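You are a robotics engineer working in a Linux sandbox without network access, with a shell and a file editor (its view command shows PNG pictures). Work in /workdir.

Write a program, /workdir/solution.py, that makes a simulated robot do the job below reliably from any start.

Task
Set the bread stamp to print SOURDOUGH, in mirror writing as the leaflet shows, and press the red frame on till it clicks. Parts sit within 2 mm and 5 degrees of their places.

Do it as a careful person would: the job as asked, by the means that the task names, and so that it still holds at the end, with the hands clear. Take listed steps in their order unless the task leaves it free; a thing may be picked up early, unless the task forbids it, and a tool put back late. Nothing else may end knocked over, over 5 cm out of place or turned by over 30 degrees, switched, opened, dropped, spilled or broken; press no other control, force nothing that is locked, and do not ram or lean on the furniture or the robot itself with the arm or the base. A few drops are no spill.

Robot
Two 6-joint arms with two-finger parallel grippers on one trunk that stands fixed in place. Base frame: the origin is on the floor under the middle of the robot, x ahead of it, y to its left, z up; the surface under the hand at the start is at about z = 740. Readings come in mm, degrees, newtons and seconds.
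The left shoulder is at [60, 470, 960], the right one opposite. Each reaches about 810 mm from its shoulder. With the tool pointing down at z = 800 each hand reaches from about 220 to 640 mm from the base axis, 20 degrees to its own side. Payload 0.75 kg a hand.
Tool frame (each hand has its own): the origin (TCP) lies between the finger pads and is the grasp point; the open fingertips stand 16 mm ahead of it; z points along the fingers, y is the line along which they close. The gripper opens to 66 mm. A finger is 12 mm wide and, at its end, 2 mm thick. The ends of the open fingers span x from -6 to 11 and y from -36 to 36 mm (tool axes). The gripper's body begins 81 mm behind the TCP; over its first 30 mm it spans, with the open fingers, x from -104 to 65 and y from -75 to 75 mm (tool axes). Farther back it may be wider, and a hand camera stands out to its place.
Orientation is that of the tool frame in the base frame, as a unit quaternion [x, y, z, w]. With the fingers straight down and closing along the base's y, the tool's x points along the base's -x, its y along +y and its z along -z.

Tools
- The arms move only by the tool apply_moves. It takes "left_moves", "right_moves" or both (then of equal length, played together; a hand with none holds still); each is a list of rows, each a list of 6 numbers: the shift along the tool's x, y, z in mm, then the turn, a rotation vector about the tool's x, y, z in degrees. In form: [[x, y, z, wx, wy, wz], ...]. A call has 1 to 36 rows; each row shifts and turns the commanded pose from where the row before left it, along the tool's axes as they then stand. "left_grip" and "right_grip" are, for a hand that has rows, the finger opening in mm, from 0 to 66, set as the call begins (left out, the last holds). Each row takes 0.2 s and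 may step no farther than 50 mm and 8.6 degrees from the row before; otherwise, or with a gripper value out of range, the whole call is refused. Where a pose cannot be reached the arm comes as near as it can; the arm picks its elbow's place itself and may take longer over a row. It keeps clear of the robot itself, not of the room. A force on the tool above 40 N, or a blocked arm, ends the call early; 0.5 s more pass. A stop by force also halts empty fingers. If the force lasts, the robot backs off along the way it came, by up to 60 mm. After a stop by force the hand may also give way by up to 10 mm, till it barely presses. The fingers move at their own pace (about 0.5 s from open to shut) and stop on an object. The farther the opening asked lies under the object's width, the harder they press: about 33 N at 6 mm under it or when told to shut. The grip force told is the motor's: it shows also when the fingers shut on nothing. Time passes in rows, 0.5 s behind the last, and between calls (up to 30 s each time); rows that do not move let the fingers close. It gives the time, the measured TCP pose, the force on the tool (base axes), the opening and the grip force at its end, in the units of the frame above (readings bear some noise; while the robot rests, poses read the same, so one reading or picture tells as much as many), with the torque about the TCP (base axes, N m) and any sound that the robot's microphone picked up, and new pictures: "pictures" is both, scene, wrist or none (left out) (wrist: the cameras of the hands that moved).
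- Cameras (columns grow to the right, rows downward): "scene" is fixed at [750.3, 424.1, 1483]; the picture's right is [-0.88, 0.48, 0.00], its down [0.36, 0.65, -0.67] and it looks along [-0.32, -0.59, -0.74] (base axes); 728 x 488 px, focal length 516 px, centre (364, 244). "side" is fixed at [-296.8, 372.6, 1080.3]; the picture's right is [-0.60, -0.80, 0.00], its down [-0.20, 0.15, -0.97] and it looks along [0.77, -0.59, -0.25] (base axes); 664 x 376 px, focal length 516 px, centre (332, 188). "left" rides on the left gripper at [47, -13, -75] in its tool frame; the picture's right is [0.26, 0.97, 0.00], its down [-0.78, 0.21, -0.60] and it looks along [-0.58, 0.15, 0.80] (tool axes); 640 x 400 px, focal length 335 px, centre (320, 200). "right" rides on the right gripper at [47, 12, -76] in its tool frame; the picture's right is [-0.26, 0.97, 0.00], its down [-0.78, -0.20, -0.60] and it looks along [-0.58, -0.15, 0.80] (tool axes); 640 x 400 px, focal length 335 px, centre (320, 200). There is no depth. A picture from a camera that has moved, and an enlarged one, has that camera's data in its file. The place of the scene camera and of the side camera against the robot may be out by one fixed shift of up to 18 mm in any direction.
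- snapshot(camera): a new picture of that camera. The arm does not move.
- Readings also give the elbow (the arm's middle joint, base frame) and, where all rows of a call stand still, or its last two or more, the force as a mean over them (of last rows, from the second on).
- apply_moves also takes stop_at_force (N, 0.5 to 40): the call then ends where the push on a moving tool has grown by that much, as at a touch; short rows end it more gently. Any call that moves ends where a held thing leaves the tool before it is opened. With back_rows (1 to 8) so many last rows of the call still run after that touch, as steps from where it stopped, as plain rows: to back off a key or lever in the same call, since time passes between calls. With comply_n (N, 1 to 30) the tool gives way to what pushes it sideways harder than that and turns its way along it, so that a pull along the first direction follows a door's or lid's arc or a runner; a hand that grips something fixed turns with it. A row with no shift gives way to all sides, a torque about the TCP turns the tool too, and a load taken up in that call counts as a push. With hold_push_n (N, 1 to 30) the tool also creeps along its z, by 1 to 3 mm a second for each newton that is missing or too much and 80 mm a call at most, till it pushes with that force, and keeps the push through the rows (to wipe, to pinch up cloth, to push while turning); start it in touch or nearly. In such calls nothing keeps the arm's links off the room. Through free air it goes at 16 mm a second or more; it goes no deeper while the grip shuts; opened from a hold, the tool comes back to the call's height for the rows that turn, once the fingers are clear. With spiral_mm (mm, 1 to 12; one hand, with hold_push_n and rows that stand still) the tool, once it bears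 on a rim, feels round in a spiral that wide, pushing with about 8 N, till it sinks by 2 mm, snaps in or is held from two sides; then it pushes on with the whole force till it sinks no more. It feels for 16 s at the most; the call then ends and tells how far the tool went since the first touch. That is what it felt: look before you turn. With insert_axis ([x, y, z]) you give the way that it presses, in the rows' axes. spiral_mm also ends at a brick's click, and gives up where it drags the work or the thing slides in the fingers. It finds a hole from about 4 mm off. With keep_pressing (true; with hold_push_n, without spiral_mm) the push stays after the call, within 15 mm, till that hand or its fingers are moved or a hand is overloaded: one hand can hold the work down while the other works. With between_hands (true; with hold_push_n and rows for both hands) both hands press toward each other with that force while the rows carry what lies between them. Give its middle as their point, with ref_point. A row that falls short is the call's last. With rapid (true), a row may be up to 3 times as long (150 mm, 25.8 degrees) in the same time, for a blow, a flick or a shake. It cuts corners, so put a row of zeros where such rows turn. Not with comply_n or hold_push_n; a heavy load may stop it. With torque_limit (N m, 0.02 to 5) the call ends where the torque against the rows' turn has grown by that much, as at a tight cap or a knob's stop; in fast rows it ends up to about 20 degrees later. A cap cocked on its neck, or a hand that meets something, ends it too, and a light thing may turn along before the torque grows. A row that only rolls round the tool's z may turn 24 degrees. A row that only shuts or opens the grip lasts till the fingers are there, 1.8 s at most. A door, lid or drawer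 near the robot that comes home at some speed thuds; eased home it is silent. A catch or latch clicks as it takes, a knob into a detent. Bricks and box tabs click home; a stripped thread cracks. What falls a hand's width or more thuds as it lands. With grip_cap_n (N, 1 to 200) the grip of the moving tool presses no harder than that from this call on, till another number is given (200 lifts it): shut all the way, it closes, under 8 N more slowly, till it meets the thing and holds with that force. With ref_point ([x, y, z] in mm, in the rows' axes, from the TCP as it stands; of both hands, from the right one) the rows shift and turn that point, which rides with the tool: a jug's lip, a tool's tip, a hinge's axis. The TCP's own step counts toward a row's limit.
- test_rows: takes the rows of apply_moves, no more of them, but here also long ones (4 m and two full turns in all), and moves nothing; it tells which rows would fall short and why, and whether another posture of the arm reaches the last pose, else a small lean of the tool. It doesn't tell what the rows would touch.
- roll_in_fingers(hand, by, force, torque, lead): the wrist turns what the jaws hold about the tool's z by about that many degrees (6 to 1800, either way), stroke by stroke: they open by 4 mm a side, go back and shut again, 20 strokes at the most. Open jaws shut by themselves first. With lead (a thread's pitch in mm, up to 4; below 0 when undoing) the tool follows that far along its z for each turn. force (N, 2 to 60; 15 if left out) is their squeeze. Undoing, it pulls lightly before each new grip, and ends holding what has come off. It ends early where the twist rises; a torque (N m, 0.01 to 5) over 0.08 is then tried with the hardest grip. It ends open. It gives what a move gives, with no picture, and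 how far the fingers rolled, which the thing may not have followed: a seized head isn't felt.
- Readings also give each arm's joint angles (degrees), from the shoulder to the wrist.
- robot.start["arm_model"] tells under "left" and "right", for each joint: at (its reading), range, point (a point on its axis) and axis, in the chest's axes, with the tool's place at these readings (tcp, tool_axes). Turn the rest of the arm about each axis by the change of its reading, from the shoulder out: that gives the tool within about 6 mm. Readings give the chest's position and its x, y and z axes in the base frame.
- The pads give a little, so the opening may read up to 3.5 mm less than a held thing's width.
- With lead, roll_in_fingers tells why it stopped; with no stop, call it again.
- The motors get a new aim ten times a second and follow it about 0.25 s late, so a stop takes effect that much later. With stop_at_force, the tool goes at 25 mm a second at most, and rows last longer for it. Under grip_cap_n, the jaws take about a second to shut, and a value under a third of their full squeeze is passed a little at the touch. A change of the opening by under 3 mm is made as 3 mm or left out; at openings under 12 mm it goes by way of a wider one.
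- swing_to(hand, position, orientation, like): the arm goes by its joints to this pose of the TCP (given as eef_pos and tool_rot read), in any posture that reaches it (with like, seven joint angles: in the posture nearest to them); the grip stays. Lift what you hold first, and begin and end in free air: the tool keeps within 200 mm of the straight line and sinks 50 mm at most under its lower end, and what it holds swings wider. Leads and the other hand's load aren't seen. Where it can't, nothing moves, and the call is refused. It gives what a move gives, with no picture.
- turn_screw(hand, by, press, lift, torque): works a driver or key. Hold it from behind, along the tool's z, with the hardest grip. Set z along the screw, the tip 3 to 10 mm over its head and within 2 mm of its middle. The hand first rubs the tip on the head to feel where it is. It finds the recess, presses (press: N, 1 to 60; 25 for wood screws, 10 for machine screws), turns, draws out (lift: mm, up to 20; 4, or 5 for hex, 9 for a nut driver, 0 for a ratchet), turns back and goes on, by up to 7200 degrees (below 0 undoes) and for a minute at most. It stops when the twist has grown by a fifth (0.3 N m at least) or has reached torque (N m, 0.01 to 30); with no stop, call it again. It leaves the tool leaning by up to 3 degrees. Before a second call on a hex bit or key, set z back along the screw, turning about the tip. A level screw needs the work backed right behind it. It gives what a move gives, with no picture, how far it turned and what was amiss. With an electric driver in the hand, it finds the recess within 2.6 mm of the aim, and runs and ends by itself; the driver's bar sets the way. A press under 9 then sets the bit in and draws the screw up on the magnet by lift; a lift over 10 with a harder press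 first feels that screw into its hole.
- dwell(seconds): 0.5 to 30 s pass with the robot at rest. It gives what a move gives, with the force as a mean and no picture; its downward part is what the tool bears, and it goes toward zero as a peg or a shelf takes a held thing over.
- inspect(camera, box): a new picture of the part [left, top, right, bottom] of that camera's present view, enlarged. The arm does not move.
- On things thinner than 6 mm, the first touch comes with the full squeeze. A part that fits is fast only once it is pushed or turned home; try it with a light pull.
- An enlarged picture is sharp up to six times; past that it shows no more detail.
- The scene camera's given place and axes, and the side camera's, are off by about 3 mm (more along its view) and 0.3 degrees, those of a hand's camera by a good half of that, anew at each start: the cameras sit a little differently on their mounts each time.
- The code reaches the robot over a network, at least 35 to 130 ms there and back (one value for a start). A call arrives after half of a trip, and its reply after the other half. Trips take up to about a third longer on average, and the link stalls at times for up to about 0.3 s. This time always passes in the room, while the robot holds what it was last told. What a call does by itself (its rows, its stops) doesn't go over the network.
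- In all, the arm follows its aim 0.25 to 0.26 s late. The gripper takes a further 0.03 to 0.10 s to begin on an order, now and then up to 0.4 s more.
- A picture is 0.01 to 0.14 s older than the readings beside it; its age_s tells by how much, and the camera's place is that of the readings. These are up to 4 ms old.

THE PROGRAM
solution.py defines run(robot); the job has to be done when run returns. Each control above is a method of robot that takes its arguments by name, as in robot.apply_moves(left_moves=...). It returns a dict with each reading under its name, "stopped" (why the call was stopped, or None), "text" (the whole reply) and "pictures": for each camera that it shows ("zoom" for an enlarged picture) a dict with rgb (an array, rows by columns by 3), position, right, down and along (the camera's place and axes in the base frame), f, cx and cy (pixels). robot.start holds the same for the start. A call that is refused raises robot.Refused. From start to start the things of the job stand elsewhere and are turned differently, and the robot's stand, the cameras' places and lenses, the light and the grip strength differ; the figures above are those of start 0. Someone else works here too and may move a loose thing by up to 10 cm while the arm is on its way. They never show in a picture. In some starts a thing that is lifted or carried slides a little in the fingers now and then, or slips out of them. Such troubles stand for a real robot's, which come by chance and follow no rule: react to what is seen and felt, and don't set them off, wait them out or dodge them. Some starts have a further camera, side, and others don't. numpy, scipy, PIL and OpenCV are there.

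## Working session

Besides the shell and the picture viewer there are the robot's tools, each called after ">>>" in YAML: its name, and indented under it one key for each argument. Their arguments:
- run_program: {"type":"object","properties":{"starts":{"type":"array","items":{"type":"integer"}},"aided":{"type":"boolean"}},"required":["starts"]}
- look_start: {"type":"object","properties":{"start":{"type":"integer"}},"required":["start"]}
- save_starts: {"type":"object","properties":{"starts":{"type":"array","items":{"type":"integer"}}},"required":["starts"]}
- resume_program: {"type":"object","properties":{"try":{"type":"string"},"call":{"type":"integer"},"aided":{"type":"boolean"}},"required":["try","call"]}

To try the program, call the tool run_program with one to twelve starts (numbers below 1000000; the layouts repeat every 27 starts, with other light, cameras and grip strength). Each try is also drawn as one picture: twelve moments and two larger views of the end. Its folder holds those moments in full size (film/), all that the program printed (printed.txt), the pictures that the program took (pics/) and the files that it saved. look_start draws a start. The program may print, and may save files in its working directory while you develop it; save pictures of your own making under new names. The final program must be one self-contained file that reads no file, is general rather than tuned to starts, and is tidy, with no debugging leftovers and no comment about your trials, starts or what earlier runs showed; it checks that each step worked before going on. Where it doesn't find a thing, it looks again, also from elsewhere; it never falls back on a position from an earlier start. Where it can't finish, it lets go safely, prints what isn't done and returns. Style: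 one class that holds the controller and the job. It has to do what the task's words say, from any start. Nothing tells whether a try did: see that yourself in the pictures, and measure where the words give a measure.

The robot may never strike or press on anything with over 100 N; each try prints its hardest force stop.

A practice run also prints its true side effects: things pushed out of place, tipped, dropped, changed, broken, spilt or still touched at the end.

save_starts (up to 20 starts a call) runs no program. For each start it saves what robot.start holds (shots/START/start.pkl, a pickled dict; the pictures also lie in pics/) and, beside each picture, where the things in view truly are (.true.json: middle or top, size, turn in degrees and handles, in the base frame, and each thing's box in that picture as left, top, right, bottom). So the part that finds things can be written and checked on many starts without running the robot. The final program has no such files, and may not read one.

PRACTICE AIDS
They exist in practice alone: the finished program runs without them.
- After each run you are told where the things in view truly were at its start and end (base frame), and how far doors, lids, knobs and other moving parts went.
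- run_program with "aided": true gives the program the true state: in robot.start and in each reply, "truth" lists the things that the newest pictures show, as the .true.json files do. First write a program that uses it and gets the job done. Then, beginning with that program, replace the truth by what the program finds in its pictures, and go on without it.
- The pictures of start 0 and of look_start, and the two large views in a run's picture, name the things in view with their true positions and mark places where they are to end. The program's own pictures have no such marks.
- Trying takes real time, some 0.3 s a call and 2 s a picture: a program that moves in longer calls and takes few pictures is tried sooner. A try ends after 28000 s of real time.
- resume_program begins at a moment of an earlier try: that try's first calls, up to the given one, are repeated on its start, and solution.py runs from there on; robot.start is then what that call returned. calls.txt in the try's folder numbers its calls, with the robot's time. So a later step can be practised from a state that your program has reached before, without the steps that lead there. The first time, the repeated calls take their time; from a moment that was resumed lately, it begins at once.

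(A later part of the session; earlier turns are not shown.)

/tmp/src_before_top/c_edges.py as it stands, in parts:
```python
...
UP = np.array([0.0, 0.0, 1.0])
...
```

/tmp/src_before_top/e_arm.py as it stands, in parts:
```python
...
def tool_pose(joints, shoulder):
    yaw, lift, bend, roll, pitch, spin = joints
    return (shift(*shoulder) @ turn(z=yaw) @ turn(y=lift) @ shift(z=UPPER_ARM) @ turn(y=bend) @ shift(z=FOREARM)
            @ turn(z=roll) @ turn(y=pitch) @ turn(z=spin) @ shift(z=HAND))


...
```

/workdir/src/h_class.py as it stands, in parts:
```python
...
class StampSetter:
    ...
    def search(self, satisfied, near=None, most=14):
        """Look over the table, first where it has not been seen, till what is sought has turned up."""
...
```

>>> run_program:
  starts: [1,2,4,5]

```text
start 1: the program ran to its end; ended at 593 s after 386 calls; force stops 0; side effects: none; picture: runs/021_start1/film.png
truly, at the start (base frame, mm): bread stamp block middle [464.0, -76.0, 758.0], turned -82.0 degrees; letter s block middle [411.0, 140.0, 753.0], turned 134.0 degrees; letter o block middle [328.0, 22.0, 753.0], turned 71.0 degrees; letter u block middle [349.0, -196.0, 753.0], turned 144.0 degrees; letter r block middle [287.0, -273.0, 753.0], turned 95.0 degrees; letter d block middle [284.0, 94.0, 753.0], turned -55.0 degrees; letter o block middle [370.0, -96.0, 753.0], turned 100.0 degrees; letter u block middle [299.0, -59.0, 753.0], turned 91.0 degrees; letter g block middle [281.0, -363.0, 753.0], turned 159.0 degrees; letter h block middle [358.0, 145.0, 753.0], turned -82.0 degrees; stamp frame middle [571.0, -141.0, 745.0], turned -95.0 degrees; letter e block middle [432.0, -285.0, 753.0], turned -98.0 degrees; letter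 y block middle [277.0, -105.0, 753.0], turned -85.0 degrees; thermometer middle [312.0, 255.0, 748.0], turned -82.0 degrees; bread stamp leaflet middle [747.0, -227.0, 873.0], turned -90.0 degrees; green mailer right inner wall middle [352.0, 353.0, 741.0], turned to 0.0 degrees (shut 90.0, open 0.0)
truly, at the end (base frame, mm): bread stamp block middle [466.0, -72.0, 758.0], turned -83.0 degrees; letter s block middle [476.0, -155.0, 774.0], turned -83.0 degrees; letter o block middle [464.0, -51.0, 774.0], turned 96.0 degrees; letter u block middle [461.0, -30.0, 774.0], turned -83.0 degrees; letter r block middle [469.0, -93.0, 774.0], turned -83.0 degrees; letter d block middle [466.0, -72.0, 774.0], turned -83.0 degrees; letter o block middle [473.0, -135.0, 774.0], turned -83.0 degrees; letter u block middle [471.0, -113.0, 774.0], turned -83.0 degrees; letter g block middle [459.0, -9.0, 774.0], turned -83.0 degrees; letter h block middle [457.0, 12.0, 774.0], turned 96.0 degrees; stamp frame middle [466.0, -72.0, 774.0], turned -83.0 degrees; green mailer right outer wall middle [352.0, 417.0, 741.0], turned to -0.0 degrees (shut 90.0, open 0.0); green mailer right wall top middle [352.0, 385.0, 741.0], turned to 0.0 degrees (shut 90.0, open 0.0); green mailer right front ear middle [270.0, 426.0, 741.0], turned to -0.0 degrees (shut 90.0, open 0.0); green mailer right inner wall middle [352.0, 353.0, 741.0], turned to 0.0 degrees (shut 90.0, open 0.0); green mailer right back ear middle [433.0, 426.0, 741.0], turned to 0.0 degrees (shut 90.0, open 0.0)
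truly, parts that move: green mailer right inner wall turns from 90 (shut) to 0 (open) degrees: 0 at the start, 0 to 0 on the way, 0 at the end; green mailer right outer wall turns from 90 (shut) to 0 (open) degrees: -0 at the start, -0 to -0 on the way, -0 at the end; green mailer right wall top turns from 90 (shut) to 0 (open) degrees: 0 at the start, 0 to 0 on the way, 0 at the end; green mailer right front ear turns from 90 (shut) to 0 (open) degrees: -0 at the start, -0 to -0 on the way, -0 at the end; green mailer right back ear turns from 90 (shut) to 0 (open) degrees: 0 at the start, 0 to 0 on the way, 0 at the end; green mailer right lid wing turns from 90 (shut) to 0 (open) degrees: 0 at the start, 0 to 0 on the way, 0 at the end
6]
      v142 touch [1.08 0.69 2.68]
      v142 pressed 24 [1.04 1.8  3.38] [-5.34, -5.56, 19.32]
HEARD 382 ['heard: snap'] None {}
      v142 pressed 30 [1.58 3.07 4.38] [-10.56, -10.05, 30.13]
   t=588.1 #384 r n=5 err [-1.1  0.1 -1.4] q [ 0.05 -0.02  0.31  0.11 -0.16  0.05] F [-0.6, -0.3, -5.5]
   t=592.8 #386 r n=14 err [ 2.   -0.07  5.82] q [-0.14 -0.55 -0.62  0.04  0.02 -0.16] F [5.3, 3.0, 2.0]
Done: the stamp prints SOURDOUGH, and the frame has clicked home.




























































































































































































































































































































































































































































































































































































































































































































































































































































































































































































































































































































































































































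



















































































































































































































































































































































































































































































































































































































































































































































































































































END SOURDOUGH True True 592.8

start 2: the program ran to its end; ended at 583 s after 389 calls; force stops 0; side effects: none; picture: runs/021_start2/film.png
truly, at the start (base frame, mm): bread stamp block middle [443.0, -134.0, 758.0], turned -90.0 degrees; letter s block middle [415.0, 160.0, 753.0], turned -102.0 degrees; letter o block middle [363.0, -234.0, 753.0], turned -176.0 degrees; letter u block middle [386.0, -288.0, 753.0], turned -135.0 degrees; letter r block middle [430.0, 110.0, 753.0], turned 128.0 degrees; letter d block middle [330.0, -170.0, 753.0], turned 157.0 degrees; letter o block middle [346.0, -34.0, 753.0], turned 133.0 degrees; letter u block middle [330.0, -305.0, 753.0], turned 105.0 degrees; letter g block middle [375.0, -93.0, 753.0], turned 12.0 degrees; letter h block middle [320.0, 61.0, 753.0], turned -129.0 degrees; stamp frame middle [532.0, -40.0, 745.0], turned 86.0 degrees; letter y block middle [327.0, -105.0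, 753.0], turned -85.0 degrees; letter e block middle [482.0, -285.0, 753.0], turned -98.0 degrees; thermometer middle [362.0, 255.0, 748.0], turned -82.0 degrees; green mailer right inner wall middle [402.0, 353.0, 741.0], turned to 0.0 degrees (shut 90.0, open 0.0); green mailer right wall top middle [402.0, 385.0, 741.0], turned to 0.0 degrees (shut 90.0, open 0.0)
truly, at the end (base frame, mm): bread stamp block middle [447.0, -130.0, 758.0], turned -90.0 degrees; letter s block middle [447.0, -214.0, 774.0], turned 90.0 degrees; letter o block middle [448.0, -110.0, 774.0], turned 90.0 degrees; letter u block middle [447.0, -172.0, 774.0], turned -90.0 degrees; letter r block middle [447.0, -151.0, 774.0], turned -90.0 degrees; letter d block middle [448.0, -130.0, 774.0], turned -90.0 degrees; letter o block middle [447.0, -193.0, 774.0], turned -90.0 degrees; letter u block middle [448.0, -88.0, 774.0], turned -90.0 degrees; letter g block middle [448.0, -67.0, 774.0], turned -90.0 degrees; letter h block middle [448.0, -46.0, 774.0], turned -90.0 degrees; stamp frame middle [447.0, -130.0, 774.0], turned 90.0 degrees; green mailer right outer wall middle [402.0, 417.0, 741.0], turned to -0.0 degrees (shut 90.0, open 0.0); green mailer right wall top middle [402.0, 385.0, 741.0], turned to 0.0 degrees (shut 90.0, open 0.0); green mailer right inner wall middle [402.0, 353.0, 741.0], turned to 0.0 degrees (shut 90.0, open 0.0); green mailer middle [402.0, 540.0, 741.0], turned -90.0 degrees; thermometer middle [362.0, 255.0, 748.0], turned -82.0 degrees
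truly, parts that move: green mailer right inner wall turns from 90 (shut) to 0 (open) degrees: 0 at the start, 0 to 0 on the way, 0 at the end; green mailer right wall top turns from 90 (shut) to 0 (open) degrees: 0 at the start, 0 to 0 on the way, 0 at the end; green mailer right front ear turns from 90 (shut) to 0 (open) degrees: -0 at the start, -0 to -0 on the way, -0 at the end; green mailer right outer wall turns from 90 (shut) to 0 (open) degrees: -0 at the start, -0 to -0 on the way, -0 at the end; green mailer right back ear turns from 90 (shut) to 0 (open) degrees: 0 at the start, 0 to 0 on the way, 0 at the end
64] q [-0.08 -0.48 -0.06  0.05 -0.31 -0.36] F [-1.7, -1.7, 8.2]
      v148 touch [ 1.76  2.47 -0.64]
HEARD 385 ['heard: snap'] None {}
      v148 pressed 24 [1.65 3.17 0.76] [-5.79, -6.01, 22.13]
   t=577.8 #387 r n=5 err [ 0.   -0.2   0.74] q [ 0.03 -0.09  0.01 -0.12  0.07 -0.09] F [0.0, -0.2, -4.5]
   t=582.5 #389 r n=14 err [0.4  0.52 6.24] q [ 0.15 -0.9  -0.4  -0.08  0.06  0.39] F [5.6, 1.3, 2.4]
Done: the stamp prints SOURDOUGH, and the frame has clicked home.



















































































































































































































































































































































































































































































































































































































































































































































































































































































































































































































































































































































































































































































































































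




























































































































































































































































































































































































































































































































































































































































































































END SOURDOUGH True True 582.5

start 4: the program ran to its end; ended at 540 s after 383 calls; force stops 1, the hardest at 40 N; side effects: none; picture: runs/021_start4/film.png
truly, at the start (base frame, mm): bread stamp block middle [503.0, -235.0, 758.0], turned -78.0 degrees; letter s block middle [450.0, 40.0, 753.0], turned -38.0 degrees; letter o block middle [366.0, 16.0, 753.0], turned -2.0 degrees; letter u block middle [383.0, -452.0, 753.0], turned -94.0 degrees; letter r block middle [291.0, -160.0, 753.0], turned 90.0 degrees; letter d block middle [396.0, -291.0, 753.0], turned -144.0 degrees; letter o block middle [517.0, -12.0, 753.0], turned 31.0 degrees; letter u block middle [358.0, -112.0, 753.0], turned -11.0 degrees; letter g block middle [304.0, -265.0, 753.0], turned -109.0 degrees; letter h block middle [388.0, -153.0, 753.0], turned -92.0 degrees; stamp frame middle [602.0, -130.0, 745.0], turned -91.0 degrees; thermometer middle [362.0, 155.0, 748.0], turned -82.0 degrees; letter e block middle [482.0, -385.0, 753.0], turned -98.0 degrees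; letter y block middle [327.0, -205.0, 753.0], turned -85.0 degrees; green mailer right inner wall middle [402.0, 253.0, 741.0], turned to 0.0 degrees (shut 90.0, open 0.0); green mailer right wall top middle [402.0, 285.0, 741.0], turned to 0.0 degrees (shut 90.0, open 0.0)
truly, at the end (base frame, mm): bread stamp block middle [510.0, -232.0, 758.0], turned -80.0 degrees; letter s block middle [525.0, -315.0, 774.0], turned 100.0 degrees; letter o block middle [521.0, -294.0, 774.0], turned -80.0 degrees; letter u block middle [503.0, -191.0, 774.0], turned -80.0 degrees; letter r block middle [514.0, -253.0, 774.0], turned -80.0 degrees; letter d block middle [510.0, -233.0, 774.0], turned -80.0 degrees; letter o block middle [506.0, -212.0, 774.0], turned 100.0 degrees; letter u block middle [517.0, -273.0, 774.0], turned -80.0 degrees; letter g block middle [499.0, -170.0, 774.0], turned -80.0 degrees; letter h block middle [495.0, -149.0, 774.0], turned 100.0 degrees; stamp frame middle [510.0, -232.0, 774.0], turned -80.0 degrees; green mailer front wall middle [319.0, 440.0, 741.0], turned to 0.0 degrees (shut 90.0, open 0.0); green mailer middle [402.0, 440.0, 741.0], turned -90.0 degrees; green mailer right front ear middle [320.0, 326.0, 741.0], turned to -0.0 degrees (shut 90.0, open 0.0); green mailer right outer wall middle [402.0, 317.0, 741.0], turned to -0.0 degrees (shut 90.0, open 0.0); letter e block middle [482.0, -385.0, 753.0], turned -98.0 degrees
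truly, parts that move: green mailer right inner wall turns from 90 (shut) to 0 (open) degrees: 0 at the start, 0 to 0 on the way, 0 at the end; green mailer right wall top turns from 90 (shut) to 0 (open) degrees: 0 at the start, 0 to 0 on the way, 0 at the end; green mailer front wall turns from 90 (shut) to 0 (open) degrees: 0 at the start, 0 to 0 on the way, 0 at the end; green mailer right front ear turns from 90 (shut) to 0 (open) degrees: -0 at the start, -0 to -0 on the way, -0 at the end; green mailer right outer wall turns from 90 (shut) to 0 (open) degrees: -0 at the start, -0 to -0 on the way, -0 at the end
 force on the tool passed its limit at 40 N (the readings are from after the stop); the commanded pose is now the measured one {}
      v153 pressed 30 [-0.22  0.52 -1.39] [-18.68, -9.89, 30.61]
   t=535.6 #381 r n=5 err [-0.4  -0.7  -0.01] q [ 0.04 -0.19  0.34 -0.23 -0.24  0.13] F [-0.2, -1.2, -5.6]
   t=540.3 #383 r n=14 err [1.2  2.3  5.69] q [ 0.48 -0.7  -0.47 -0.05 -0.09  0.34] F [5.9, 1.8, 2.2]
Done: the stamp prints SOURDOUGH, and the frame has clicked home.























































































































































































































































































































































































































































































































































































































































































































































































































































































































































































































































































































































































































































































































































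
























































































































































































































































































































































































































































































































































































































































































































END SOURDOUGH True True 540.3

start 5: the program ran to its end; ended at 878 s after 554 calls; force stops 0; side effects: none; picture: runs/021_start5/film.png
truly, at the start (base frame, mm): bread stamp block middle [318.0, -350.0, 758.0], turned -90.0 degrees; letter s block middle [646.0, 80.0, 753.0], turned 76.0 degrees; letter o block middle [432.0, -69.0, 753.0], turned 29.0 degrees; letter u block middle [461.0, -347.0, 753.0], turned -36.0 degrees; letter r block middle [423.0, 200.0, 753.0], turned -156.0 degrees; letter d block middle [425.0, -15.0, 753.0], turned -166.0 degrees; letter o block middle [573.0, 53.0, 753.0], turned 129.0 degrees; letter u block middle [301.0, 57.0, 753.0], turned -152.0 degrees; letter g block middle [434.0, -182.0, 753.0], turned 127.0 degrees; letter h block middle [509.0, -96.0, 753.0], turned 14.0 degrees; stamp frame middle [592.0, -120.0, 745.0], turned 86.0 degrees; letter e block middle [482.0, -285.0, 753.0], turned -98.0 degrees; letter y block middle [327.0, -105.0, 753.0], turned -85.0 degrees; thermometer middle [362.0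, 255.0, 748.0], turned -82.0 degrees; green mailer right inner wall middle [402.0, 353.0, 741.0], turned to 0.0 degrees (shut 90.0, open 0.0)
truly, at the end (base frame, mm): bread stamp block middle [356.0, -338.0, 758.0], turned -88.0 degrees; letter s block middle [359.0, -422.0, 774.0], turned -88.0 degrees; letter o block middle [359.0, -401.0, 774.0], turned -88.0 degrees; letter u block middle [358.0, -380.0, 774.0], turned -88.0 degrees; letter r block middle [357.0, -359.0, 774.0], turned -88.0 degrees; letter d block middle [356.0, -338.0, 774.0], turned -88.0 degrees; letter o block middle [356.0, -317.0, 774.0], turned -88.0 degrees; letter u block middle [355.0, -296.0, 774.0], turned -88.0 degrees; letter g block middle [354.0, -275.0, 774.0], turned -88.0 degrees; letter h block middle [353.0, -254.0, 774.0], turned -88.0 degrees; stamp frame middle [356.0, -338.0, 774.0], turned -88.0 degrees; green mailer right front ear middle [320.0, 426.0, 741.0], turned to -0.0 degrees (shut 90.0, open 0.0); green mailer right outer wall middle [402.0, 417.0, 741.0], turned to -0.0 degrees (shut 90.0, open 0.0); green mailer right wall top middle [402.0, 385.0, 741.0], turned to 0.0 degrees (shut 90.0, open 0.0); green mailer right inner wall middle [402.0, 353.0, 741.0], turned to 0.0 degrees (shut 90.0, open 0.0); green mailer middle [402.0, 540.0, 741.0], turned -90.0 degrees
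truly, parts that move: green mailer right inner wall turns from 90 (shut) to 0 (open) degrees: 0 at the start, 0 to 0 on the way, 0 at the end; green mailer right front ear turns from 90 (shut) to 0 (open) degrees: -0 at the start, -0 to -0 on the way, -0 at the end; green mailer right outer wall turns from 90 (shut) to 0 (open) degrees: -0 at the start, -0 to -0 on the way, -0 at the end; green mailer right wall top turns from 90 (shut) to 0 (open) degrees: 0 at the start, 0 to 0 on the way, 0 at the end; green mailer front wall turns from 90 (shut) to 0 (open) degrees: 0 at the start, 0 to 0 on the way, 0 at the end; green mailer right lid wing turns from 90 (shut) to 0 (open) degrees: 0 at the start, 0 to 0 on the way, 0 at the end
71] q [ 0.04 -0.5   0.04 -0.26 -0.36  0.47] F [-5.2, -2.2, 9.2]
      v208 touch [1.   2.46 1.29]
HEARD 550 ['heard: snap'] None {}
      v208 pressed 24 [1.   2.76 2.69] [-10.71, -5.07, 26.76]
   t=873.0 #552 r n=5 err [2.8  1.7  4.51] q [ 0.05 -0.48 -0.44  0.03  0.2   0.18] F [-0.5, 0.3, -5.6]
   t=877.9 #554 r n=15 err [-1.6  -0.79  3.21] q [-0.12 -0.99  0.25  0.01 -0.12  0.21] F [2.7, -0.4, -0.1]
Done: the stamp prints SOURDOUGH, and the frame has clicked home.
































































































































































































































































































































































































































































































































































































































































































































































































































































































































































































































































































































































































































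















































































































































































































































































































































































































































































































































































































































































































































































































































END SOURDOUGH True True 877.9
```

```bash
cd /workdir && cat > dev/brief.py <<'E'
import sys,re,glob
for f in sorted(glob.glob(f'/workdir/runs/{sys.argv[1]}*/printed.txt')):
  print('=====',f.split('/')[-2]); line=''
  for l in open(f):
    l=l.rstrip()
    m=re.match(r'\s+v(\d+) off \[(.*)\]',l)
    if m:
        v=[float(x) for x in m[2].split()]
        if abs(v[0])+abs(v[1])<20 and v[2]<28: line+=f' ({v[0]:.1f},{v[1]:.1f},{v[2]:.1f}'+(f' r{v[3]:.0f},{v[4]:.0f},{v[5]:.0f}' if max(map(abs,v[3:]))>2 else '')+')'
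        else: line+=f' v{m[1]}' if not re.search(r' v\d+$',line) else ''
    elif 'wiggle' in l: line+='W'
    elif 'checkpoint' in l: ck=l.split()[1]
    elif l.startswith('   t='):
        m=re.search(r'F \[(.*?)\](.*)',l); F=[float(x) for x in m[1].split(',')]
        if F[2]>9: line+=f' F{F[2]:.0f}'
    elif l.startswith('   width'): line+=' w'+l.split()[-1]
    elif ' seated [' in l:
        v=[float(x) for x in re.search(r'\[(.*)\]',l)[1].split()]; v=[x for x in v if x>0]; line+=f' s{v[-1] if v else 0:.2f}'
    elif 'pitch [' in l:
        m=re.search(r'\[(.*)\] (.*)',l); e=sorted(map(int,m[1].split(','))); line+=f' p{e[-1]}/{e[-2]}'
    elif 'load moved' in l:
        v=[abs(float(x)) for x in re.search(r'\[(.*)\]',l)[1].split()]
        if max(v[:3])>2.5 or max(v[3:])>4: line+=' LM'+re.sub(r'\s+',' ',re.search(r'\[(.*)\]',l)[0])
    elif re.match(r'\s+v\d+ (load|block|frame in)',l) or not l or l.startswith('SURVEY'): pass
    elif re.match(r'\s+v\d+ (touch|pressed)',l): line+=' '+re.sub(r'\s+',' ',l.split(None,1)[1])
    elif l.startswith('TAKE'):
        print(line); line=f'#{ck} '+re.sub(r'\s+',' ',re.sub(r' q .*','',l[5:])).replace('left','L').replace('right','R').replace('spin ','s').replace('tilt ','t')
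    else: print(line); line=l[:200]
  print(line)
E
python3 dev/brief.py 021
```

```text
===== 021_start1

#57 L S [410. 140.] 136 s90 t-14 x -0 w16.0
#73 R S [372. -40.] 180 s-0 t-0 x -0 w17.9 p39/13 v39 (-0.1,2.0,19.1) (-1.7,1.5,12.2) (0.7,0.0,10.5) (-0.4,0.3,5.1)W (0.5,-0.2,2.6) (1.6,0.1,0.2 r-1,-3,-0) s0.89
#107 R O [372. -93.] 101 s-0 t-0 x -0 w17.9 p100/23 v51 (-0.2,0.8,17.6) (-1.0,1.9,7.8) (0.2,-0.2,11.1) (0.4,-0.3,2.7) (1.8,0.1,-0.5 r0,-3,-0) s0.92
#137 R U [302. -58.] 91 s-0 t-0 x -0 w17.9 p108/54 v62 (-0.8,-0.1,16.7) (0.3,-0.0,3.0) (1.4,-0.3,0.6 r-1,-3,-1) s0.88
#162 R R [ 289. -276.] 95 s180 t-5 x 1 w17.9 p158/68 v71 (-2.4,0.9,17.2) (0.4,-0.3,9.4) (-0.6,0.1,4.5) (-0.1,0.2,0.8) s0.84
#189 R D [284. 88.] -53 s-0 t15 x 3 w17.9 p156/56 v81 (-1.5,-0.1,17.4) (1.1,-0.4,8.8) (0.2,1.2,6.9)W (0.3,-0.2,1.7) s0.74
#217 R O [331. 17.] -106 s180 t-5 x 1 w17.9 p144/48 v91 (1.2,0.1,15.7) (0.0,0.5,10.3) (-0.1,0.1,2.9) (-0.1,0.1,0.5) s0.56
#244 R U [ 352. -195.] 145 s-0 t10 x 2 w17.9 p106/52 v101 (1.3,-2.1,27.6) (-1.0,-0.1,16.0) (-0.6,0.5,3.7) (0.1,0.2,0.5) s0.90
#270 R G [ 285. -362.] 159 s90 t-7 x -0 w16.0 LM[ 0.68 -0.1 -3.51 -2.55 -0.73 -0.03]
#287 R G [348. -16.] -90 s180 t-15 x 3 w17.9 p133/50 v113 (-1.3,-0.5,16.6) (1.8,-0.7,8.3) (0.0,-0.6,8.9) (-0.2,-0.1,6.8)W (-0.4,-0.3,5.8)W (0.6,0.1,1.3) s0.61
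#318 L H [360. 142.] 100 s-0 t-10 x -2 w17.9 p162/61 v125 (0.8,-0.4,17.5) (1.8,0.0,2.5) (0.6,-0.4,0.1) s0.78
#345 R frame [ 577. -140.] -95 s180 t-20 x 19 p84/62 w43.3 p187/85 v134 (-0.2,-0.1,25.0) (-0.8,0.2,10.0) F12 (0.7,0.5,5.5)W (1.8,0.2,1.4) p264/89 touch [1.08 0.69 2.68] pressed 24 [1.04 1.8 3.38] [-5.34, -5.56, 19.32]
HEARD 382 ['heard: snap'] None {} pressed 30 [1.58 3.07 4.38] [-10.56, -10.05, 30.13]
Done: the stamp prints SOURDOUGH, and the frame has clicked home.
END SOURDOUGH True True 592.8
===== 021_start2

#59 L S [428. 160.] 81 s-0 t-0 x -0 w17.9
#78 R S [300. 8.] -30 s-0 t-0 x -0 w17.9 p44/21 v45 (-0.3,1.9,19.6) (-1.2,1.2,11.1) (-0.1,0.8,11.2) (-0.3,0.4,6.6)W (0.4,-0.1,2.8) (1.5,0.4,0.3 r-0,-3,0) s0.90
#111 R O [342. -36.] 134 s-0 t-0 x -0 w17.9 p102/25 v57 (0.0,1.8,19.4) (1.0,-0.7,10.2) (0.3,0.2,5.2)W (0.5,-0.2,4.6) (1.8,0.2,-0.6 r-0,-3,0) s0.87
#140 R U [ 381. -291.] -133 s180 t-0 x 0 w17.9 p151/34 v68 (-1.4,0.6,19.5) (-0.2,0.9,10.0) (0.2,-0.5,2.9) (0.2,-0.1,1.4) s0.83
#167 L R [447. 110.] 131 s90 t-0 x -0 w16.0 LM[-2.78 1.77 -0.34 0.11 0.62 -0.09]
#185 R R [348. -16.] -150 s-0 t-0 x -0 w17.9 p150/75 v81 (-1.2,0.5,17.3) (-1.0,1.8,10.7) (-0.1,0.1,10.9) (0.7,0.1,2.3) (0.1,0.5,1.1) s0.92
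#217 R D [ 329. -173.] 158 s-0 t-0 x -0 w17.9 p156/58 v92 (0.7,0.5,17.7) (0.1,0.3,3.2) (1.8,0.5,-0.7 r1,-3,0) s0.82
#245 R O [ 357. -236.] 5 s-0 t-0 x -0 w17.9 p141/56 v101 (0.2,1.9,18.5) (-0.0,-1.2,9.0) (-1.0,0.8,11.0) (0.3,-0.0,2.9) (1.7,-0.1,-0.4 r-1,-3,-0) s0.85
#274 R U [ 325. -309.] 106 s180 t-5 x 1 w17.9 p168/75 v112 (-1.1,0.1,18.1) (0.4,-0.2,8.2)W (0.3,-0.5,2.4) (-0.7,-0.0,0.7) s0.77
#301 R G [373. -95.] 13 s-0 t-0 x -0 w17.9 p115/45 v122 (0.5,1.1,17.4) (0.6,-0.1,2.4) (1.8,0.3,-0.4 r-0,-4,0) s0.86
#326 R H [317. 55.] 52 s-0 t-5 x -1 w17.9 p144/51 v131 (0.8,-0.5,18.3) (0.7,0.6,2.6) (-0.2,0.4,1.2) s0.84
#351 R frame [530. -36.] -92 s180 t-20 x 19 p85/61 w42.9 p199/86 v140 (0.0,0.6,25.7) (-0.5,0.7,12.3) F16 (-1.5,0.7,6.3)W (1.7,0.1,1.5) p252/82 touch [ 1.76 2.47 -0.64]
HEARD 385 ['heard: snap'] None {} pressed 24 [1.65 3.17 0.76] [-5.79, -6.01, 22.13]
Done: the stamp prints SOURDOUGH, and the frame has clicked home.
END SOURDOUGH True True 582.5
===== 021_start4

#62 L S [459. 44.] 140 s180 t-7 x 1 w17.7
#80 R S [324. -40.] 120 s-0 t-0 x -0 w17.7 p27/3 v46 (-0.0,1.7,19.3) (-0.5,0.0,9.4) (0.3,-0.2,2.8) (0.0,0.4,0.7) s0.89
#109 R O [374. 24.] -4 s-0 t-10 x -2 w17.7 p92/19 v56 (-1.8,1.9,18.2) (-0.8,0.3,11.2) (-0.5,0.7,6.6)W (0.1,-0.2,3.3) (-0.9,0.4,1.4) s0.80
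#138 R U [ 360. -104.] -13 s-0 t-0 x -0 w17.7 p137/24 v67 (-2.0,1.6,18.9) (0.4,-0.3,10.4) (-0.4,0.3,4.9)W (0.6,-0.3,2.5 r-1,-2,-0) (0.3,0.1,0.8) s0.76
#167 R R [ 293. -150.] 88 s-0 t-0 x -0 w17.7 p159/82 v78 (-1.5,1.4,18.5) (-0.9,-0.8,10.1) (0.1,-0.2,3.5) (0.1,0.3,0.7) s0.91
#194 R D [ 394. -289.] -146 s180 t-0 x 0 w17.9 p152/55 v88 (-0.6,1.3,18.3) (-0.1,0.9,10.9) (-0.8,1.8,7.4) (0.3,1.4,12.1) (-0.0,-0.2,11.2) (0.3,-0.3,3.2) (0.3,0.2,-0.1) s0.58
#227 R O [508. -13.] -151 s180 t-20 x 4 w17.7 p125/54 v101 (2.0,1.8,18.2) (0.3,0.1,9.7 r-1,-0,3) LM[-2.78 0.02 -1.71 -0.36 2.14 0.03] (-2.4,-0.4,3.4 r-3,2,1) (-1.8,-0.2,0.7) s0.74
#254 R U [ 383. -458.] -97 s-0 t-5 x -1 w17.7 p110/51 v111 (1.1,1.8,16.5) (-1.6,0.2,10.5) (0.3,1.2,10.6) (-0.4,0.3,2.9) (1.0,-0.0,0.0) s0.92
#283 R G [ 313. -267.] -112 s180 t5 x -1 w17.7 p168/67 v122 (-0.0,-0.2,16.3) (-0.8,1.2,7.5)W (0.2,-0.5,2.9) (-0.3,0.1,0.7) s0.54
#311 R H [ 389. -147.] 85 s-0 t-0 x -0 w17.7 LM[-0.33 -0.88 -2.91 -0.18 1.5 -0.17] p121/33 v132 (0.2,3.0,19.2) (-1.1,-0.3,9.4) (0.8,-0.2,2.0) (1.8,0.4,-0.2 r0,-3,0) s0.94
#338 R frame [ 610. -141.] -93 s180 t-25 x 20 p83/63 w42.9 p200/116 v142 (2.5,0.7,24.8) (0.5,-0.7,17.2) (0.4,-0.3,17.9) (0.3,-0.7,9.4) F12 (1.0,0.7,5.8)W (0.9,0.1,1.6) p258/86 F10 touch [-0.34 -0.1 -2.39] pressed 24 [-0.22 0.52 -1.69] [-14.74, -8.34, 23.44]
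HEARD 379 ['heard: snap'] stopped in row 6 (right hand): the force on the tool passed its limit at 40 N (the readings are from after the stop); the commanded pose is now the measured one {} pressed 30 [-0.22 0.52 -1.39] [-18.68, -9.89, 30.61]
Done: the stamp prints SOURDOUGH, and the frame has clicked home.
END SOURDOUGH True True 540.3
===== 021_start5

#51 L S [655. 83.] 74 s-90 t-42 x 0 w15.8
#70 R S [348. -16.] -30 s-0 t-5 x -1 w17.8 LM[ 0.03 -0.34 -2.54 -0.98 1.56 -0.07] p39/15 v37 (-0.8,5.6,20.2) (-2.6,4.5,17.6) (-0.5,1.6,12.0) (-0.3,0.7,11.9) F13 (-0.7,1.5,7.6)W (-0.1,-0.2,5.1)W (0.0,-0.2,4.8)W (0.0,-0.2,4.8)W (-0.0,-0.2,4.9)W (-0.1,-0.0,5.0)W (-0.1,-0.1,4.9)W (0.1,0.3,4.7) (-1.9,1.5,2.4)W LM[ 2.98 -1.21 -1.38 -2.47 -3.25 0.12] (1.3,-0.1,0.5 r-2,-3,-1) s0.89
#120 R O [436. -63.] -153 s180 t-5 x 1 w17.8 p100/24 v57 (2.0,-3.5,20.4) (-0.1,-0.9,12.0) F15 (0.6,-1.4,7.0)W (-0.8,0.4,4.0) (1.6,-1.6,1.9) s0.82
#150 R U [ 457. -340.] -37 s-0 t-5 x -1 w17.8 p136/24 v68 (0.3,3.9,18.4) (-0.6,1.0,12.3) F9 (-0.7,1.3,7.5)W (0.5,-0.2,4.8)W (0.5,-0.0,4.8)W (0.5,-0.2,4.7) F10 (0.9,0.3,0.3) s0.84
#183 L R [423. 197.] -156 s-0 t-0 x -0 w17.8
#201 R R [348. -16.] 180 s-0 t-5 x -1 w17.8 p181/91 v84 (-1.3,4.8,19.6) (-1.3,3.0,16.5) (-0.7,1.0,11.8) F10 (-0.9,1.5,7.6)W (0.5,0.2,5.2)W (0.5,-0.2,4.9)W (0.5,-0.1,4.9)W (0.6,-0.2,4.9)W (0.5,0.2,4.9)W (0.6,-0.2,4.9)W (0.5,-0.2,5.1)W (0.5,-0.2,4.9)W (0.6,-0.2,4.7) F12 (1.4,0.4,0.0 r-1,-2,0) s0.73
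#251 R D [430. -9.] -167 s180 t-10 x 2 w17.8 p121/49 v104 (-0.8,2.1,18.1) (-0.2,2.0,11.6) (-0.2,1.8,11.5) (0.4,1.4,11.6) (-1.2,-0.4,10.5) (-0.6,1.9,14.0) (0.1,1.0,11.7) F15 (-2.2,4.7,8.1) (-1.4,4.9,19.3) (-0.6,1.5,16.3) (0.5,0.5,11.6) (-0.7,0.7,6.6)W (0.4,0.0,6.2)W (0.4,0.1,6.0)W (0.8,1.0,7.3)W (0.5,0.3,7.0)W
Setback: the D would not go into its place F11
#308 R D [ 444. -376.] -60 s-0 t-0 x -0 w17.8 p166/61 v126 (-2.5,2.8,20.7) (0.6,1.1,11.5) F11 (-0.8,1.3,7.0)W (0.6,0.3,4.3) (1.7,0.3,-0.3 r-0,-4,0) s0.80
#338 L O [574. 49.] 129 s180 t-28 x 5
Setback: the fingers did not close well on the O
#351 L O [575. 47.] 129 s180 t-28 x 5 w17.8
#368 R O [420. -64.] 120 s-0 t-0 x -0 w17.8 p162/70 v142 (-1.8,2.6,19.9) (-0.7,0.3,12.2) F11 (-0.7,1.0,6.7)W (-0.5,0.3,4.9)W (-0.3,0.3,4.5) (-2.0,1.7,1.5 r2,2,2) s0.81
#402 R U [302. 65.] -154 s180 t-10 x 2 w17.8 p120/57 v154 (-2.4,2.9,18.5) (-1.0,0.8,11.7) (-0.5,0.8,7.4)W (0.3,-0.4,5.6)W (-0.0,-0.4,5.4)W (-0.1,-0.4,5.2)W (-0.1,-0.1,5.2)W (0.1,-0.4,5.6)W (-0.3,-0.0,5.0)W (0.9,-0.4,5.8)W (-0.3,-0.3,4.9)W (0.9,-0.4,5.8)W (-0.5,-0.2,4.8) F11 (-0.2,0.3,1.0) s0.73
#450 R G [ 434. -174.] 126 s-0 t-0 x -0 w17.8 p149/71 v174 (-1.2,3.3,19.5) (-1.2,1.8,12.4) (-0.7,1.6,12.2) (-1.6,1.0,12.2) (-0.7,0.3,11.3) (-0.2,1.2,7.5)W (-0.2,-0.2,4.3) (0.3,0.1,0.1) s0.76
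#485 R H [505. -95.] 13 s-0 t-5 x -1 w17.8 p153/57 v188 (0.1,2.8,19.4) (-0.7,1.8,11.5) (-1.0,0.8,11.0) F9 (-0.6,0.6,6.9)W (0.3,-0.2,3.7) F10 (0.2,0.3,0.0) s0.93
#517 R frame [ 598. -126.] -96 s180 t-25 x 20 p79/56 w43.0 p143/83 v200 (0.7,-1.0,27.0) (0.3,-0.1,12.7)W (0.2,0.1,11.8) F11 (0.2,-0.4,3.0) p276/95 F9 touch [1. 2.46 1.29]
HEARD 550 ['heard: snap'] None {} pressed 24 [1. 2.76 2.69] [-10.71, -5.07, 26.76]
Done: the stamp prints SOURDOUGH, and the frame has clicked home.
END SOURDOUGH True True 877.9
```

View /workdir/runs/021_start5/film.png

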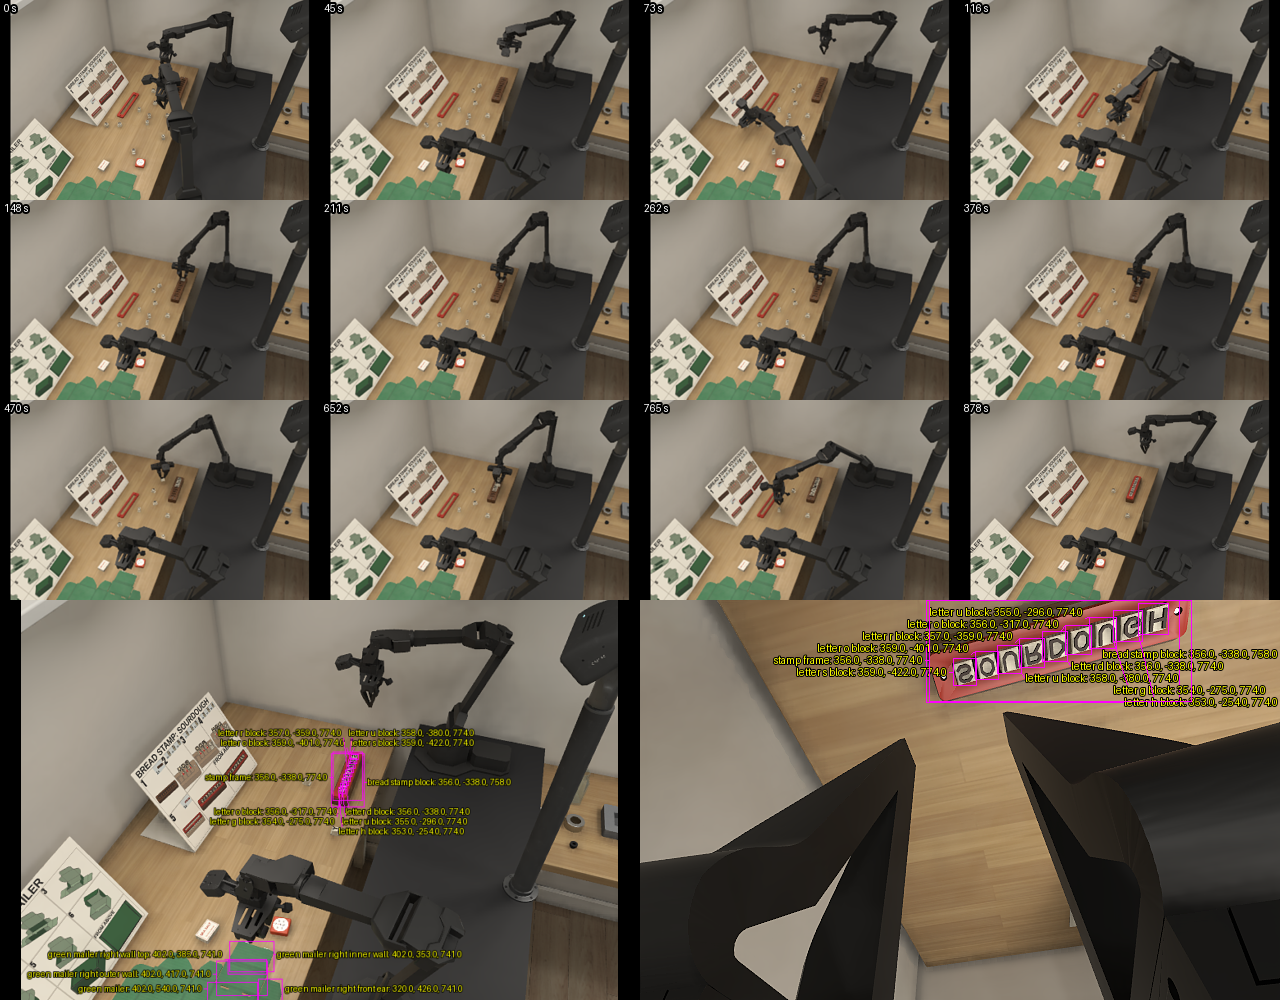

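```bash
cd /workdir && cat > dev/t8.py <<'E'
exec(open('/workdir/dev/lib.py').read())
def feats(q):
    P=tool_pose(q,np.zeros(3)); l,b=np.radians(q[1]),np.radians(q[1]+q[2])
    out=np.array([np.cos(np.radians(q[0])),np.sin(np.radians(q[0])),0]); side=np.cross(UP,out)
    return np.sin(l),np.sin(b),P[:3,2]@out,P[:3,0]@out,P[:3,2]@side,P[:3,0]@side
D=[]
for f in sorted(glob.glob('runs/021*/log.pkl')):
    for hand,t,q0,a0,path,a,q,F,r,w,load,_ in pickle.load(open(f,'rb')):
        full=np.vstack([q0,path]); d=np.diff(full,axis=0)
        # length of the last run in one direction
        run=np.zeros(6)
        for j in range(6):
            s=np.sign(d[-1,j])
            for x in d[::-1,j]:
                if np.sign(x)!=s: break
                run[j]+=x
        z=tool_pose(q,np.array([60,470 if hand=='left' else -470,960]))[2,3]
        D.append((f,hand,run,q-a,q,z,load,d[-1],q-path[-1]))
if __name__=='__main__':
  for j in range(6):
    print('joint',j)
    for f in sorted({d[0] for d in D})+[None]:
      for hand in ('right','left'):
        S=[d for d in D if f in(d[0],None) and d[1]==hand and abs(d[2][j])>2 and abs(d[7][j])>.1 and d[5]>800 and d[6]!='frame']
        if len(S)<15: continue
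        X=np.array([[1,np.sign(d[2][j])] for d in S]); y=np.array([d[3][j] for d in S])
        c=np.linalg.lstsq(X,y,rcond=None)[0]; r0=(y-X@c).std()
        ft=np.array([feats(d[4]) for d in S]); sg=X[:,1:]
        sel={0:[0,1],1:[0,1,2],2:[1,2,3],3:[4,5],4:[2,3],5:[0]}[j]
        X2=np.c_[X,ft[:,sel],sg*ft[:,sel[:2]]]; c2=np.linalg.lstsq(X2,y,rcond=None)[0]
        print('  ',f and f[5:15],hand[0],len(S),c,round(r0,2),'|',c2,round((y-X2@c2).std(),2))
E
python3 dev/t8.py
```

```text
joint 0
   None r 27 [-0.02 -0.14] 0.2 | [ 1.25 -0.7   0.   -1.34  1.02 -0.16] 0.16
joint 1
   021_start1 r 36 [ 1.25 -0.78] 0.32 | [-0.56  0.35 -0.38  2.32  0.77  1.54 -2.57] 0.16
   021_start2 r 39 [ 1.18 -0.71] 0.26 | [ 0.14 -0.25  1.16  0.24 -1.12 -0.83  0.16] 0.18
   021_start4 r 37 [ 1.2  -0.79] 0.26 | [-0.41 -1.23  1.64  0.5  -0.11 -2.43  2.53] 0.14
   021_start5 r 49 [ 0.92 -0.56] 0.34 | [ 0.5  -0.24  1.47 -0.3  -0.17 -0.43 -0.31] 0.22
   None r 161 [ 1.12 -0.7 ] 0.34 | [ 0.27 -0.18  1.15  0.12  0.04 -0.23 -0.46] 0.2
   None l 29 [ 1.39 -0.83] 0.21 | [-0.86  0.22  0.82  1.67  0.1  -0.41 -0.75] 0.16
joint 2
   021_start1 r 31 [ 0.62 -0.35] 0.36 | [-1.45  1.98  2.11  0.91  0.12 -2.45  0.83] 0.35
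   021_start2 r 28 [ 0.58 -0.44] 0.31 | [ 0.33 -0.51  0.24 11.75 -0.05  0.06  9.01] 0.29
   021_start4 r 30 [ 0.57 -0.48] 0.25 | [ 1.31 -0.05 -0.85  2.68  0.07 -0.52  1.17] 0.24
   021_start5 r 30 [ 0.4  -0.38] 0.26 | [-0.82  1.61  1.76 -0.03 -0.31 -2.61 -1.75] 0.23
   None r 119 [ 0.54 -0.42] 0.32 | [-0.03 -0.08  0.64  0.71 -0.04 -0.37  0.08] 0.31
joint 3
   None r 18 [ 0.06 -0.07] 0.2 | [ 0.05 -0.07 -0.42 -0.01 -0.38 -0.11] 0.18
joint 4
   021_start1 r 41 [-0.02 -0.06] 0.28 | [-0.   -0.08 -0.55 -0.04  0.72 -0.05] 0.27
   021_start2 r 44 [-0.   -0.14] 0.26 | [ 0.02 -0.15 -1.36 -0.11  0.34 -0.  ] 0.25
   021_start4 r 46 [-0.02 -0.04] 0.21 | [-0.03 -0.05  0.78 -0.06  0.24 -0.1 ] 0.2
   021_start5 r 54 [0.04 0.04] 0.28 | [ 0.04  0.05  0.86 -0.09  0.54 -0.1 ] 0.27
   None r 185 [-0.   -0.05] 0.27 | [-0.   -0.06  0.04 -0.05  0.48 -0.03] 0.27
   None l 28 [ 0.1  -0.08] 0.28 | [ 0.02 -0.02  0.58 -0.   -0.23  0.04] 0.24
joint 5
   021_start5 r 25 [-0.11 -0.27] 0.28 | [-0.16 -0.21  0.16 -0.15] 0.27
   None r 58 [-0.04 -0.34] 0.26 | [-0.15 -0.25  0.2  -0.16] 0.26
```

```bash
cd /workdir && cat > dev/t9.py <<'E'
__name__='x'; exec(open('/workdir/dev/t8.py').read())
for j,sel,sel2 in ((0,[],[]),(1,[0],[0]),(1,[0,1],[0]),(1,[0,2],[0]),(2,[],[]),(2,[2],[]),(2,[1,2],[]),(2,[0,1,2],[0]),(3,[4],[]),(4,[2],[]),(4,[3],[]),(4,[2,3],[]),(5,[],[])):
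  for lo,hi in ((.3,1),(1,2),(2,5),(5,500)):
    S=[d for d in D if lo<abs(d[2][j])<hi and abs(d[7][j])>.1 and d[5]>795 and d[6]!='frame']
    if len(S)<10: continue
    X=np.array([[1,np.sign(d[2][j])] for d in S]); y=np.array([d[3][j] for d in S]); ft=np.array([feats(d[4]) for d in S])
    X2=np.c_[X,ft[:,sel],X[:,1:]*ft[:,sel2]]; c2=np.linalg.lstsq(X2,y,rcond=None)[0]
    print(j,sel,sel2,(lo,hi),len(S),c2,round((y-X2@c2).std(),2),'now',round(np.sqrt(np.mean([d[8][j]**2 for d in S])),2))
print(np.array([np.r_[d[4][1],np.sign(d[2][1]),d[3][1],np.sign(d[2][2]),d[3][2],np.sign(d[2][4]),d[3][4]] for d in D if d[6]=='frame' and d[5]>800]))
E
python3 dev/t9.py
```

```text
0 [] [] (2, 5) 28 [-0.02 -0.14] 0.2 now 0.22
1 [0] [0] (0.3, 1) 42 [ 0.07  0.14  1.4  -1.02] 0.16 now 0.18
1 [0] [0] (1, 2) 59 [ 0.59 -0.73  0.67  0.05] 0.21 now 0.31
1 [0] [0] (2, 5) 118 [ 0.37 -0.28  1.09 -0.72] 0.2 now 0.35
1 [0] [0] (5, 500) 105 [ 0.31 -0.51  1.27 -0.36] 0.2 now 0.36
1 [0, 1] [0] (0.3, 1) 42 [ 0.18  0.15  1.63 -0.33 -1.04] 0.16 now 0.18
1 [0, 1] [0] (1, 2) 59 [-0.33 -0.46 -0.15  1.73 -0.21] 0.19 now 0.31
1 [0, 1] [0] (2, 5) 118 [ 0.24 -0.26  0.96  0.26 -0.74] 0.2 now 0.35
1 [0, 1] [0] (5, 500) 105 [-0.22 -0.47  0.83  0.95 -0.4 ] 0.19 now 0.36
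1 [0, 2] [0] (0.3, 1) 42 [ 0.09  0.11  1.36  0.93 -1.01] 0.16 now 0.18
1 [0, 2] [0] (1, 2) 59 [ 0.59 -0.73  0.67  0.76  0.05] 0.2 now 0.31
1 [0, 2] [0] (2, 5) 118 [ 0.41 -0.26  1.    0.37 -0.76] 0.2 now 0.35
1 [0, 2] [0] (5, 500) 105 [ 0.3  -0.51  1.29 -0.08 -0.36] 0.2 now 0.36
2 [] [] (0.3, 1) 75 [ 0.6  -0.26] 0.37 now 0.39
2 [] [] (1, 2) 60 [ 0.54 -0.45] 0.28 now 0.34
2 [] [] (2, 5) 54 [ 0.51 -0.4 ] 0.26 now 0.29
2 [] [] (5, 500) 77 [ 0.58 -0.44] 0.34 now 0.37
2 [2] [] (0.3, 1) 75 [ 0.61 -0.26 -0.12] 0.37 now 0.39
2 [2] [] (1, 2) 60 [ 0.53 -0.46  0.24] 0.28 now 0.34
2 [2] [] (2, 5) 54 [ 0.52 -0.4  -0.16] 0.26 now 0.29
2 [2] [] (5, 500) 77 [ 0.56 -0.43  0.85] 0.34 now 0.37
2 [1, 2] [] (0.3, 1) 75 [-0.02 -0.28  0.75 -0.3 ] 0.36 now 0.39
2 [1, 2] [] (1, 2) 60 [ 0.05 -0.44  0.56  0.05] 0.27 now 0.34
2 [1, 2] [] (2, 5) 54 [-0.24 -0.41  0.85 -0.37] 0.25 now 0.29
2 [1, 2] [] (5, 500) 77 [ 0.25 -0.42  0.35  0.82] 0.34 now 0.37
2 [0, 1, 2] [0] (0.3, 1) 75 [-3.83 -0.81 -6.81 11.17  0.15  0.55] 0.33 now 0.39
2 [0, 1, 2] [0] (1, 2) 60 [-0.8  -0.26 -1.1   2.46  0.09 -0.21] 0.27 now 0.34
2 [0, 1, 2] [0] (2, 5) 54 [-0.31 -0.18 -0.37  1.24 -0.31 -0.28] 0.25 now 0.29
2 [0, 1, 2] [0] (5, 500) 77 [ 1.01 -0.48  0.7  -1.04  0.7   0.05] 0.33 now 0.37
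3 [4] [] (0.3, 1) 72 [ 0.01 -0.13 -0.53] 0.18 now 0.2
3 [4] [] (1, 2) 30 [ 0.01 -0.2  -0.17] 0.21 now 0.21
3 [4] [] (2, 5) 13 [ 0.05 -0.02 -0.11] 0.22 now 0.3
3 [4] [] (5, 500) 12 [-0.08 -0.27 -0.12] 0.14 now 0.16
4 [2] [] (0.3, 1) 40 [-0.11 -0.17  0.18] 0.22 now 0.24
4 [2] [] (1, 2) 31 [ 0.04 -0.02 -0.2 ] 0.3 now 0.31
4 [2] [] (2, 5) 108 [ 0.03 -0.04  0.13] 0.31 now 0.32
4 [2] [] (5, 500) 137 [-0.03 -0.07  0.64] 0.24 now 0.25
4 [3] [] (0.3, 1) 40 [-0.1  -0.17 -0.  ] 0.22 now 0.24
4 [3] [] (1, 2) 31 [-0.   -0.07  0.11] 0.3 now 0.31
4 [3] [] (2, 5) 108 [ 0.02 -0.06 -0.11] 0.3 now 0.32
4 [3] [] (5, 500) 137 [-0.01 -0.07 -0.02] 0.25 now 0.25
4 [2, 3] [] (0.3, 1) 40 [-0.11 -0.17  0.22  0.01] 0.22 now 0.24
4 [2, 3] [] (1, 2) 31 [ 0.   -0.06 -0.08  0.1 ] 0.3 now 0.31
4 [2, 3] [] (2, 5) 108 [ 0.03 -0.06 -0.13 -0.12] 0.3 now 0.32
4 [2, 3] [] (5, 500) 137 [-0.04 -0.07  0.76  0.05] 0.24 now 0.25
5 [] [] (0.3, 1) 58 [ 0.01 -0.27] 0.26 now 0.27
5 [] [] (1, 2) 29 [ 0.01 -0.31] 0.2 now 0.2
5 [] [] (2, 5) 43 [-0.03 -0.34] 0.27 now 0.29
5 [] [] (5, 500) 24 [-0.03 -0.34] 0.29 now 0.31
[[35.03 -1.    1.31  1.    0.6  -1.   -0.06]
 [43.29  1.    0.3  -1.    1.21  1.    0.04]
 [53.68  1.    0.31  1.    1.27 -1.   -0.36]
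 [55.01  1.    0.39  1.    0.64 -1.   -0.19]
 [25.69 -1.    1.41  1.   -0.05  0.    0.12]
 [33.13  1.    0.14 -1.    1.1   1.   -0.01]
 [42.6   1.    0.37  1.    0.74 -1.   -0.09]
 [44.37  1.    0.6   1.   -0.09 -1.    0.49]
 [45.9   1.    0.27  0.    0.8  -1.   -0.12]
 [27.24  0.    1.59  0.    0.05  0.   -0.05]
 [33.54  1.    0.54 -1.    0.89  1.   -0.05]
 [40.    1.    0.67 -1.    0.89  1.   -0.03]
 [47.54  1.    0.67  1.    0.63 -1.    0.16]
 [49.17  1.    0.5   1.    0.18 -1.    0.24]
 [50.26  1.    0.68  0.    0.54 -1.    0.29]
 [50.21 -1.    2.16  0.    0.55 -1.    0.12]
 [20.02  0.    1.03  0.    0.04  0.   -0.1 ]
 [23.99  1.    0.58 -1.    0.43 -1.    0.22]
 [30.16  1.    0.15  1.   -0.06 -1.   -0.07]
 [32.79  1.    0.11 -1.    0.62 -1.    0.1 ]
 [35.04  1.    0.24  0.    0.56 -1.    0.12]]
```

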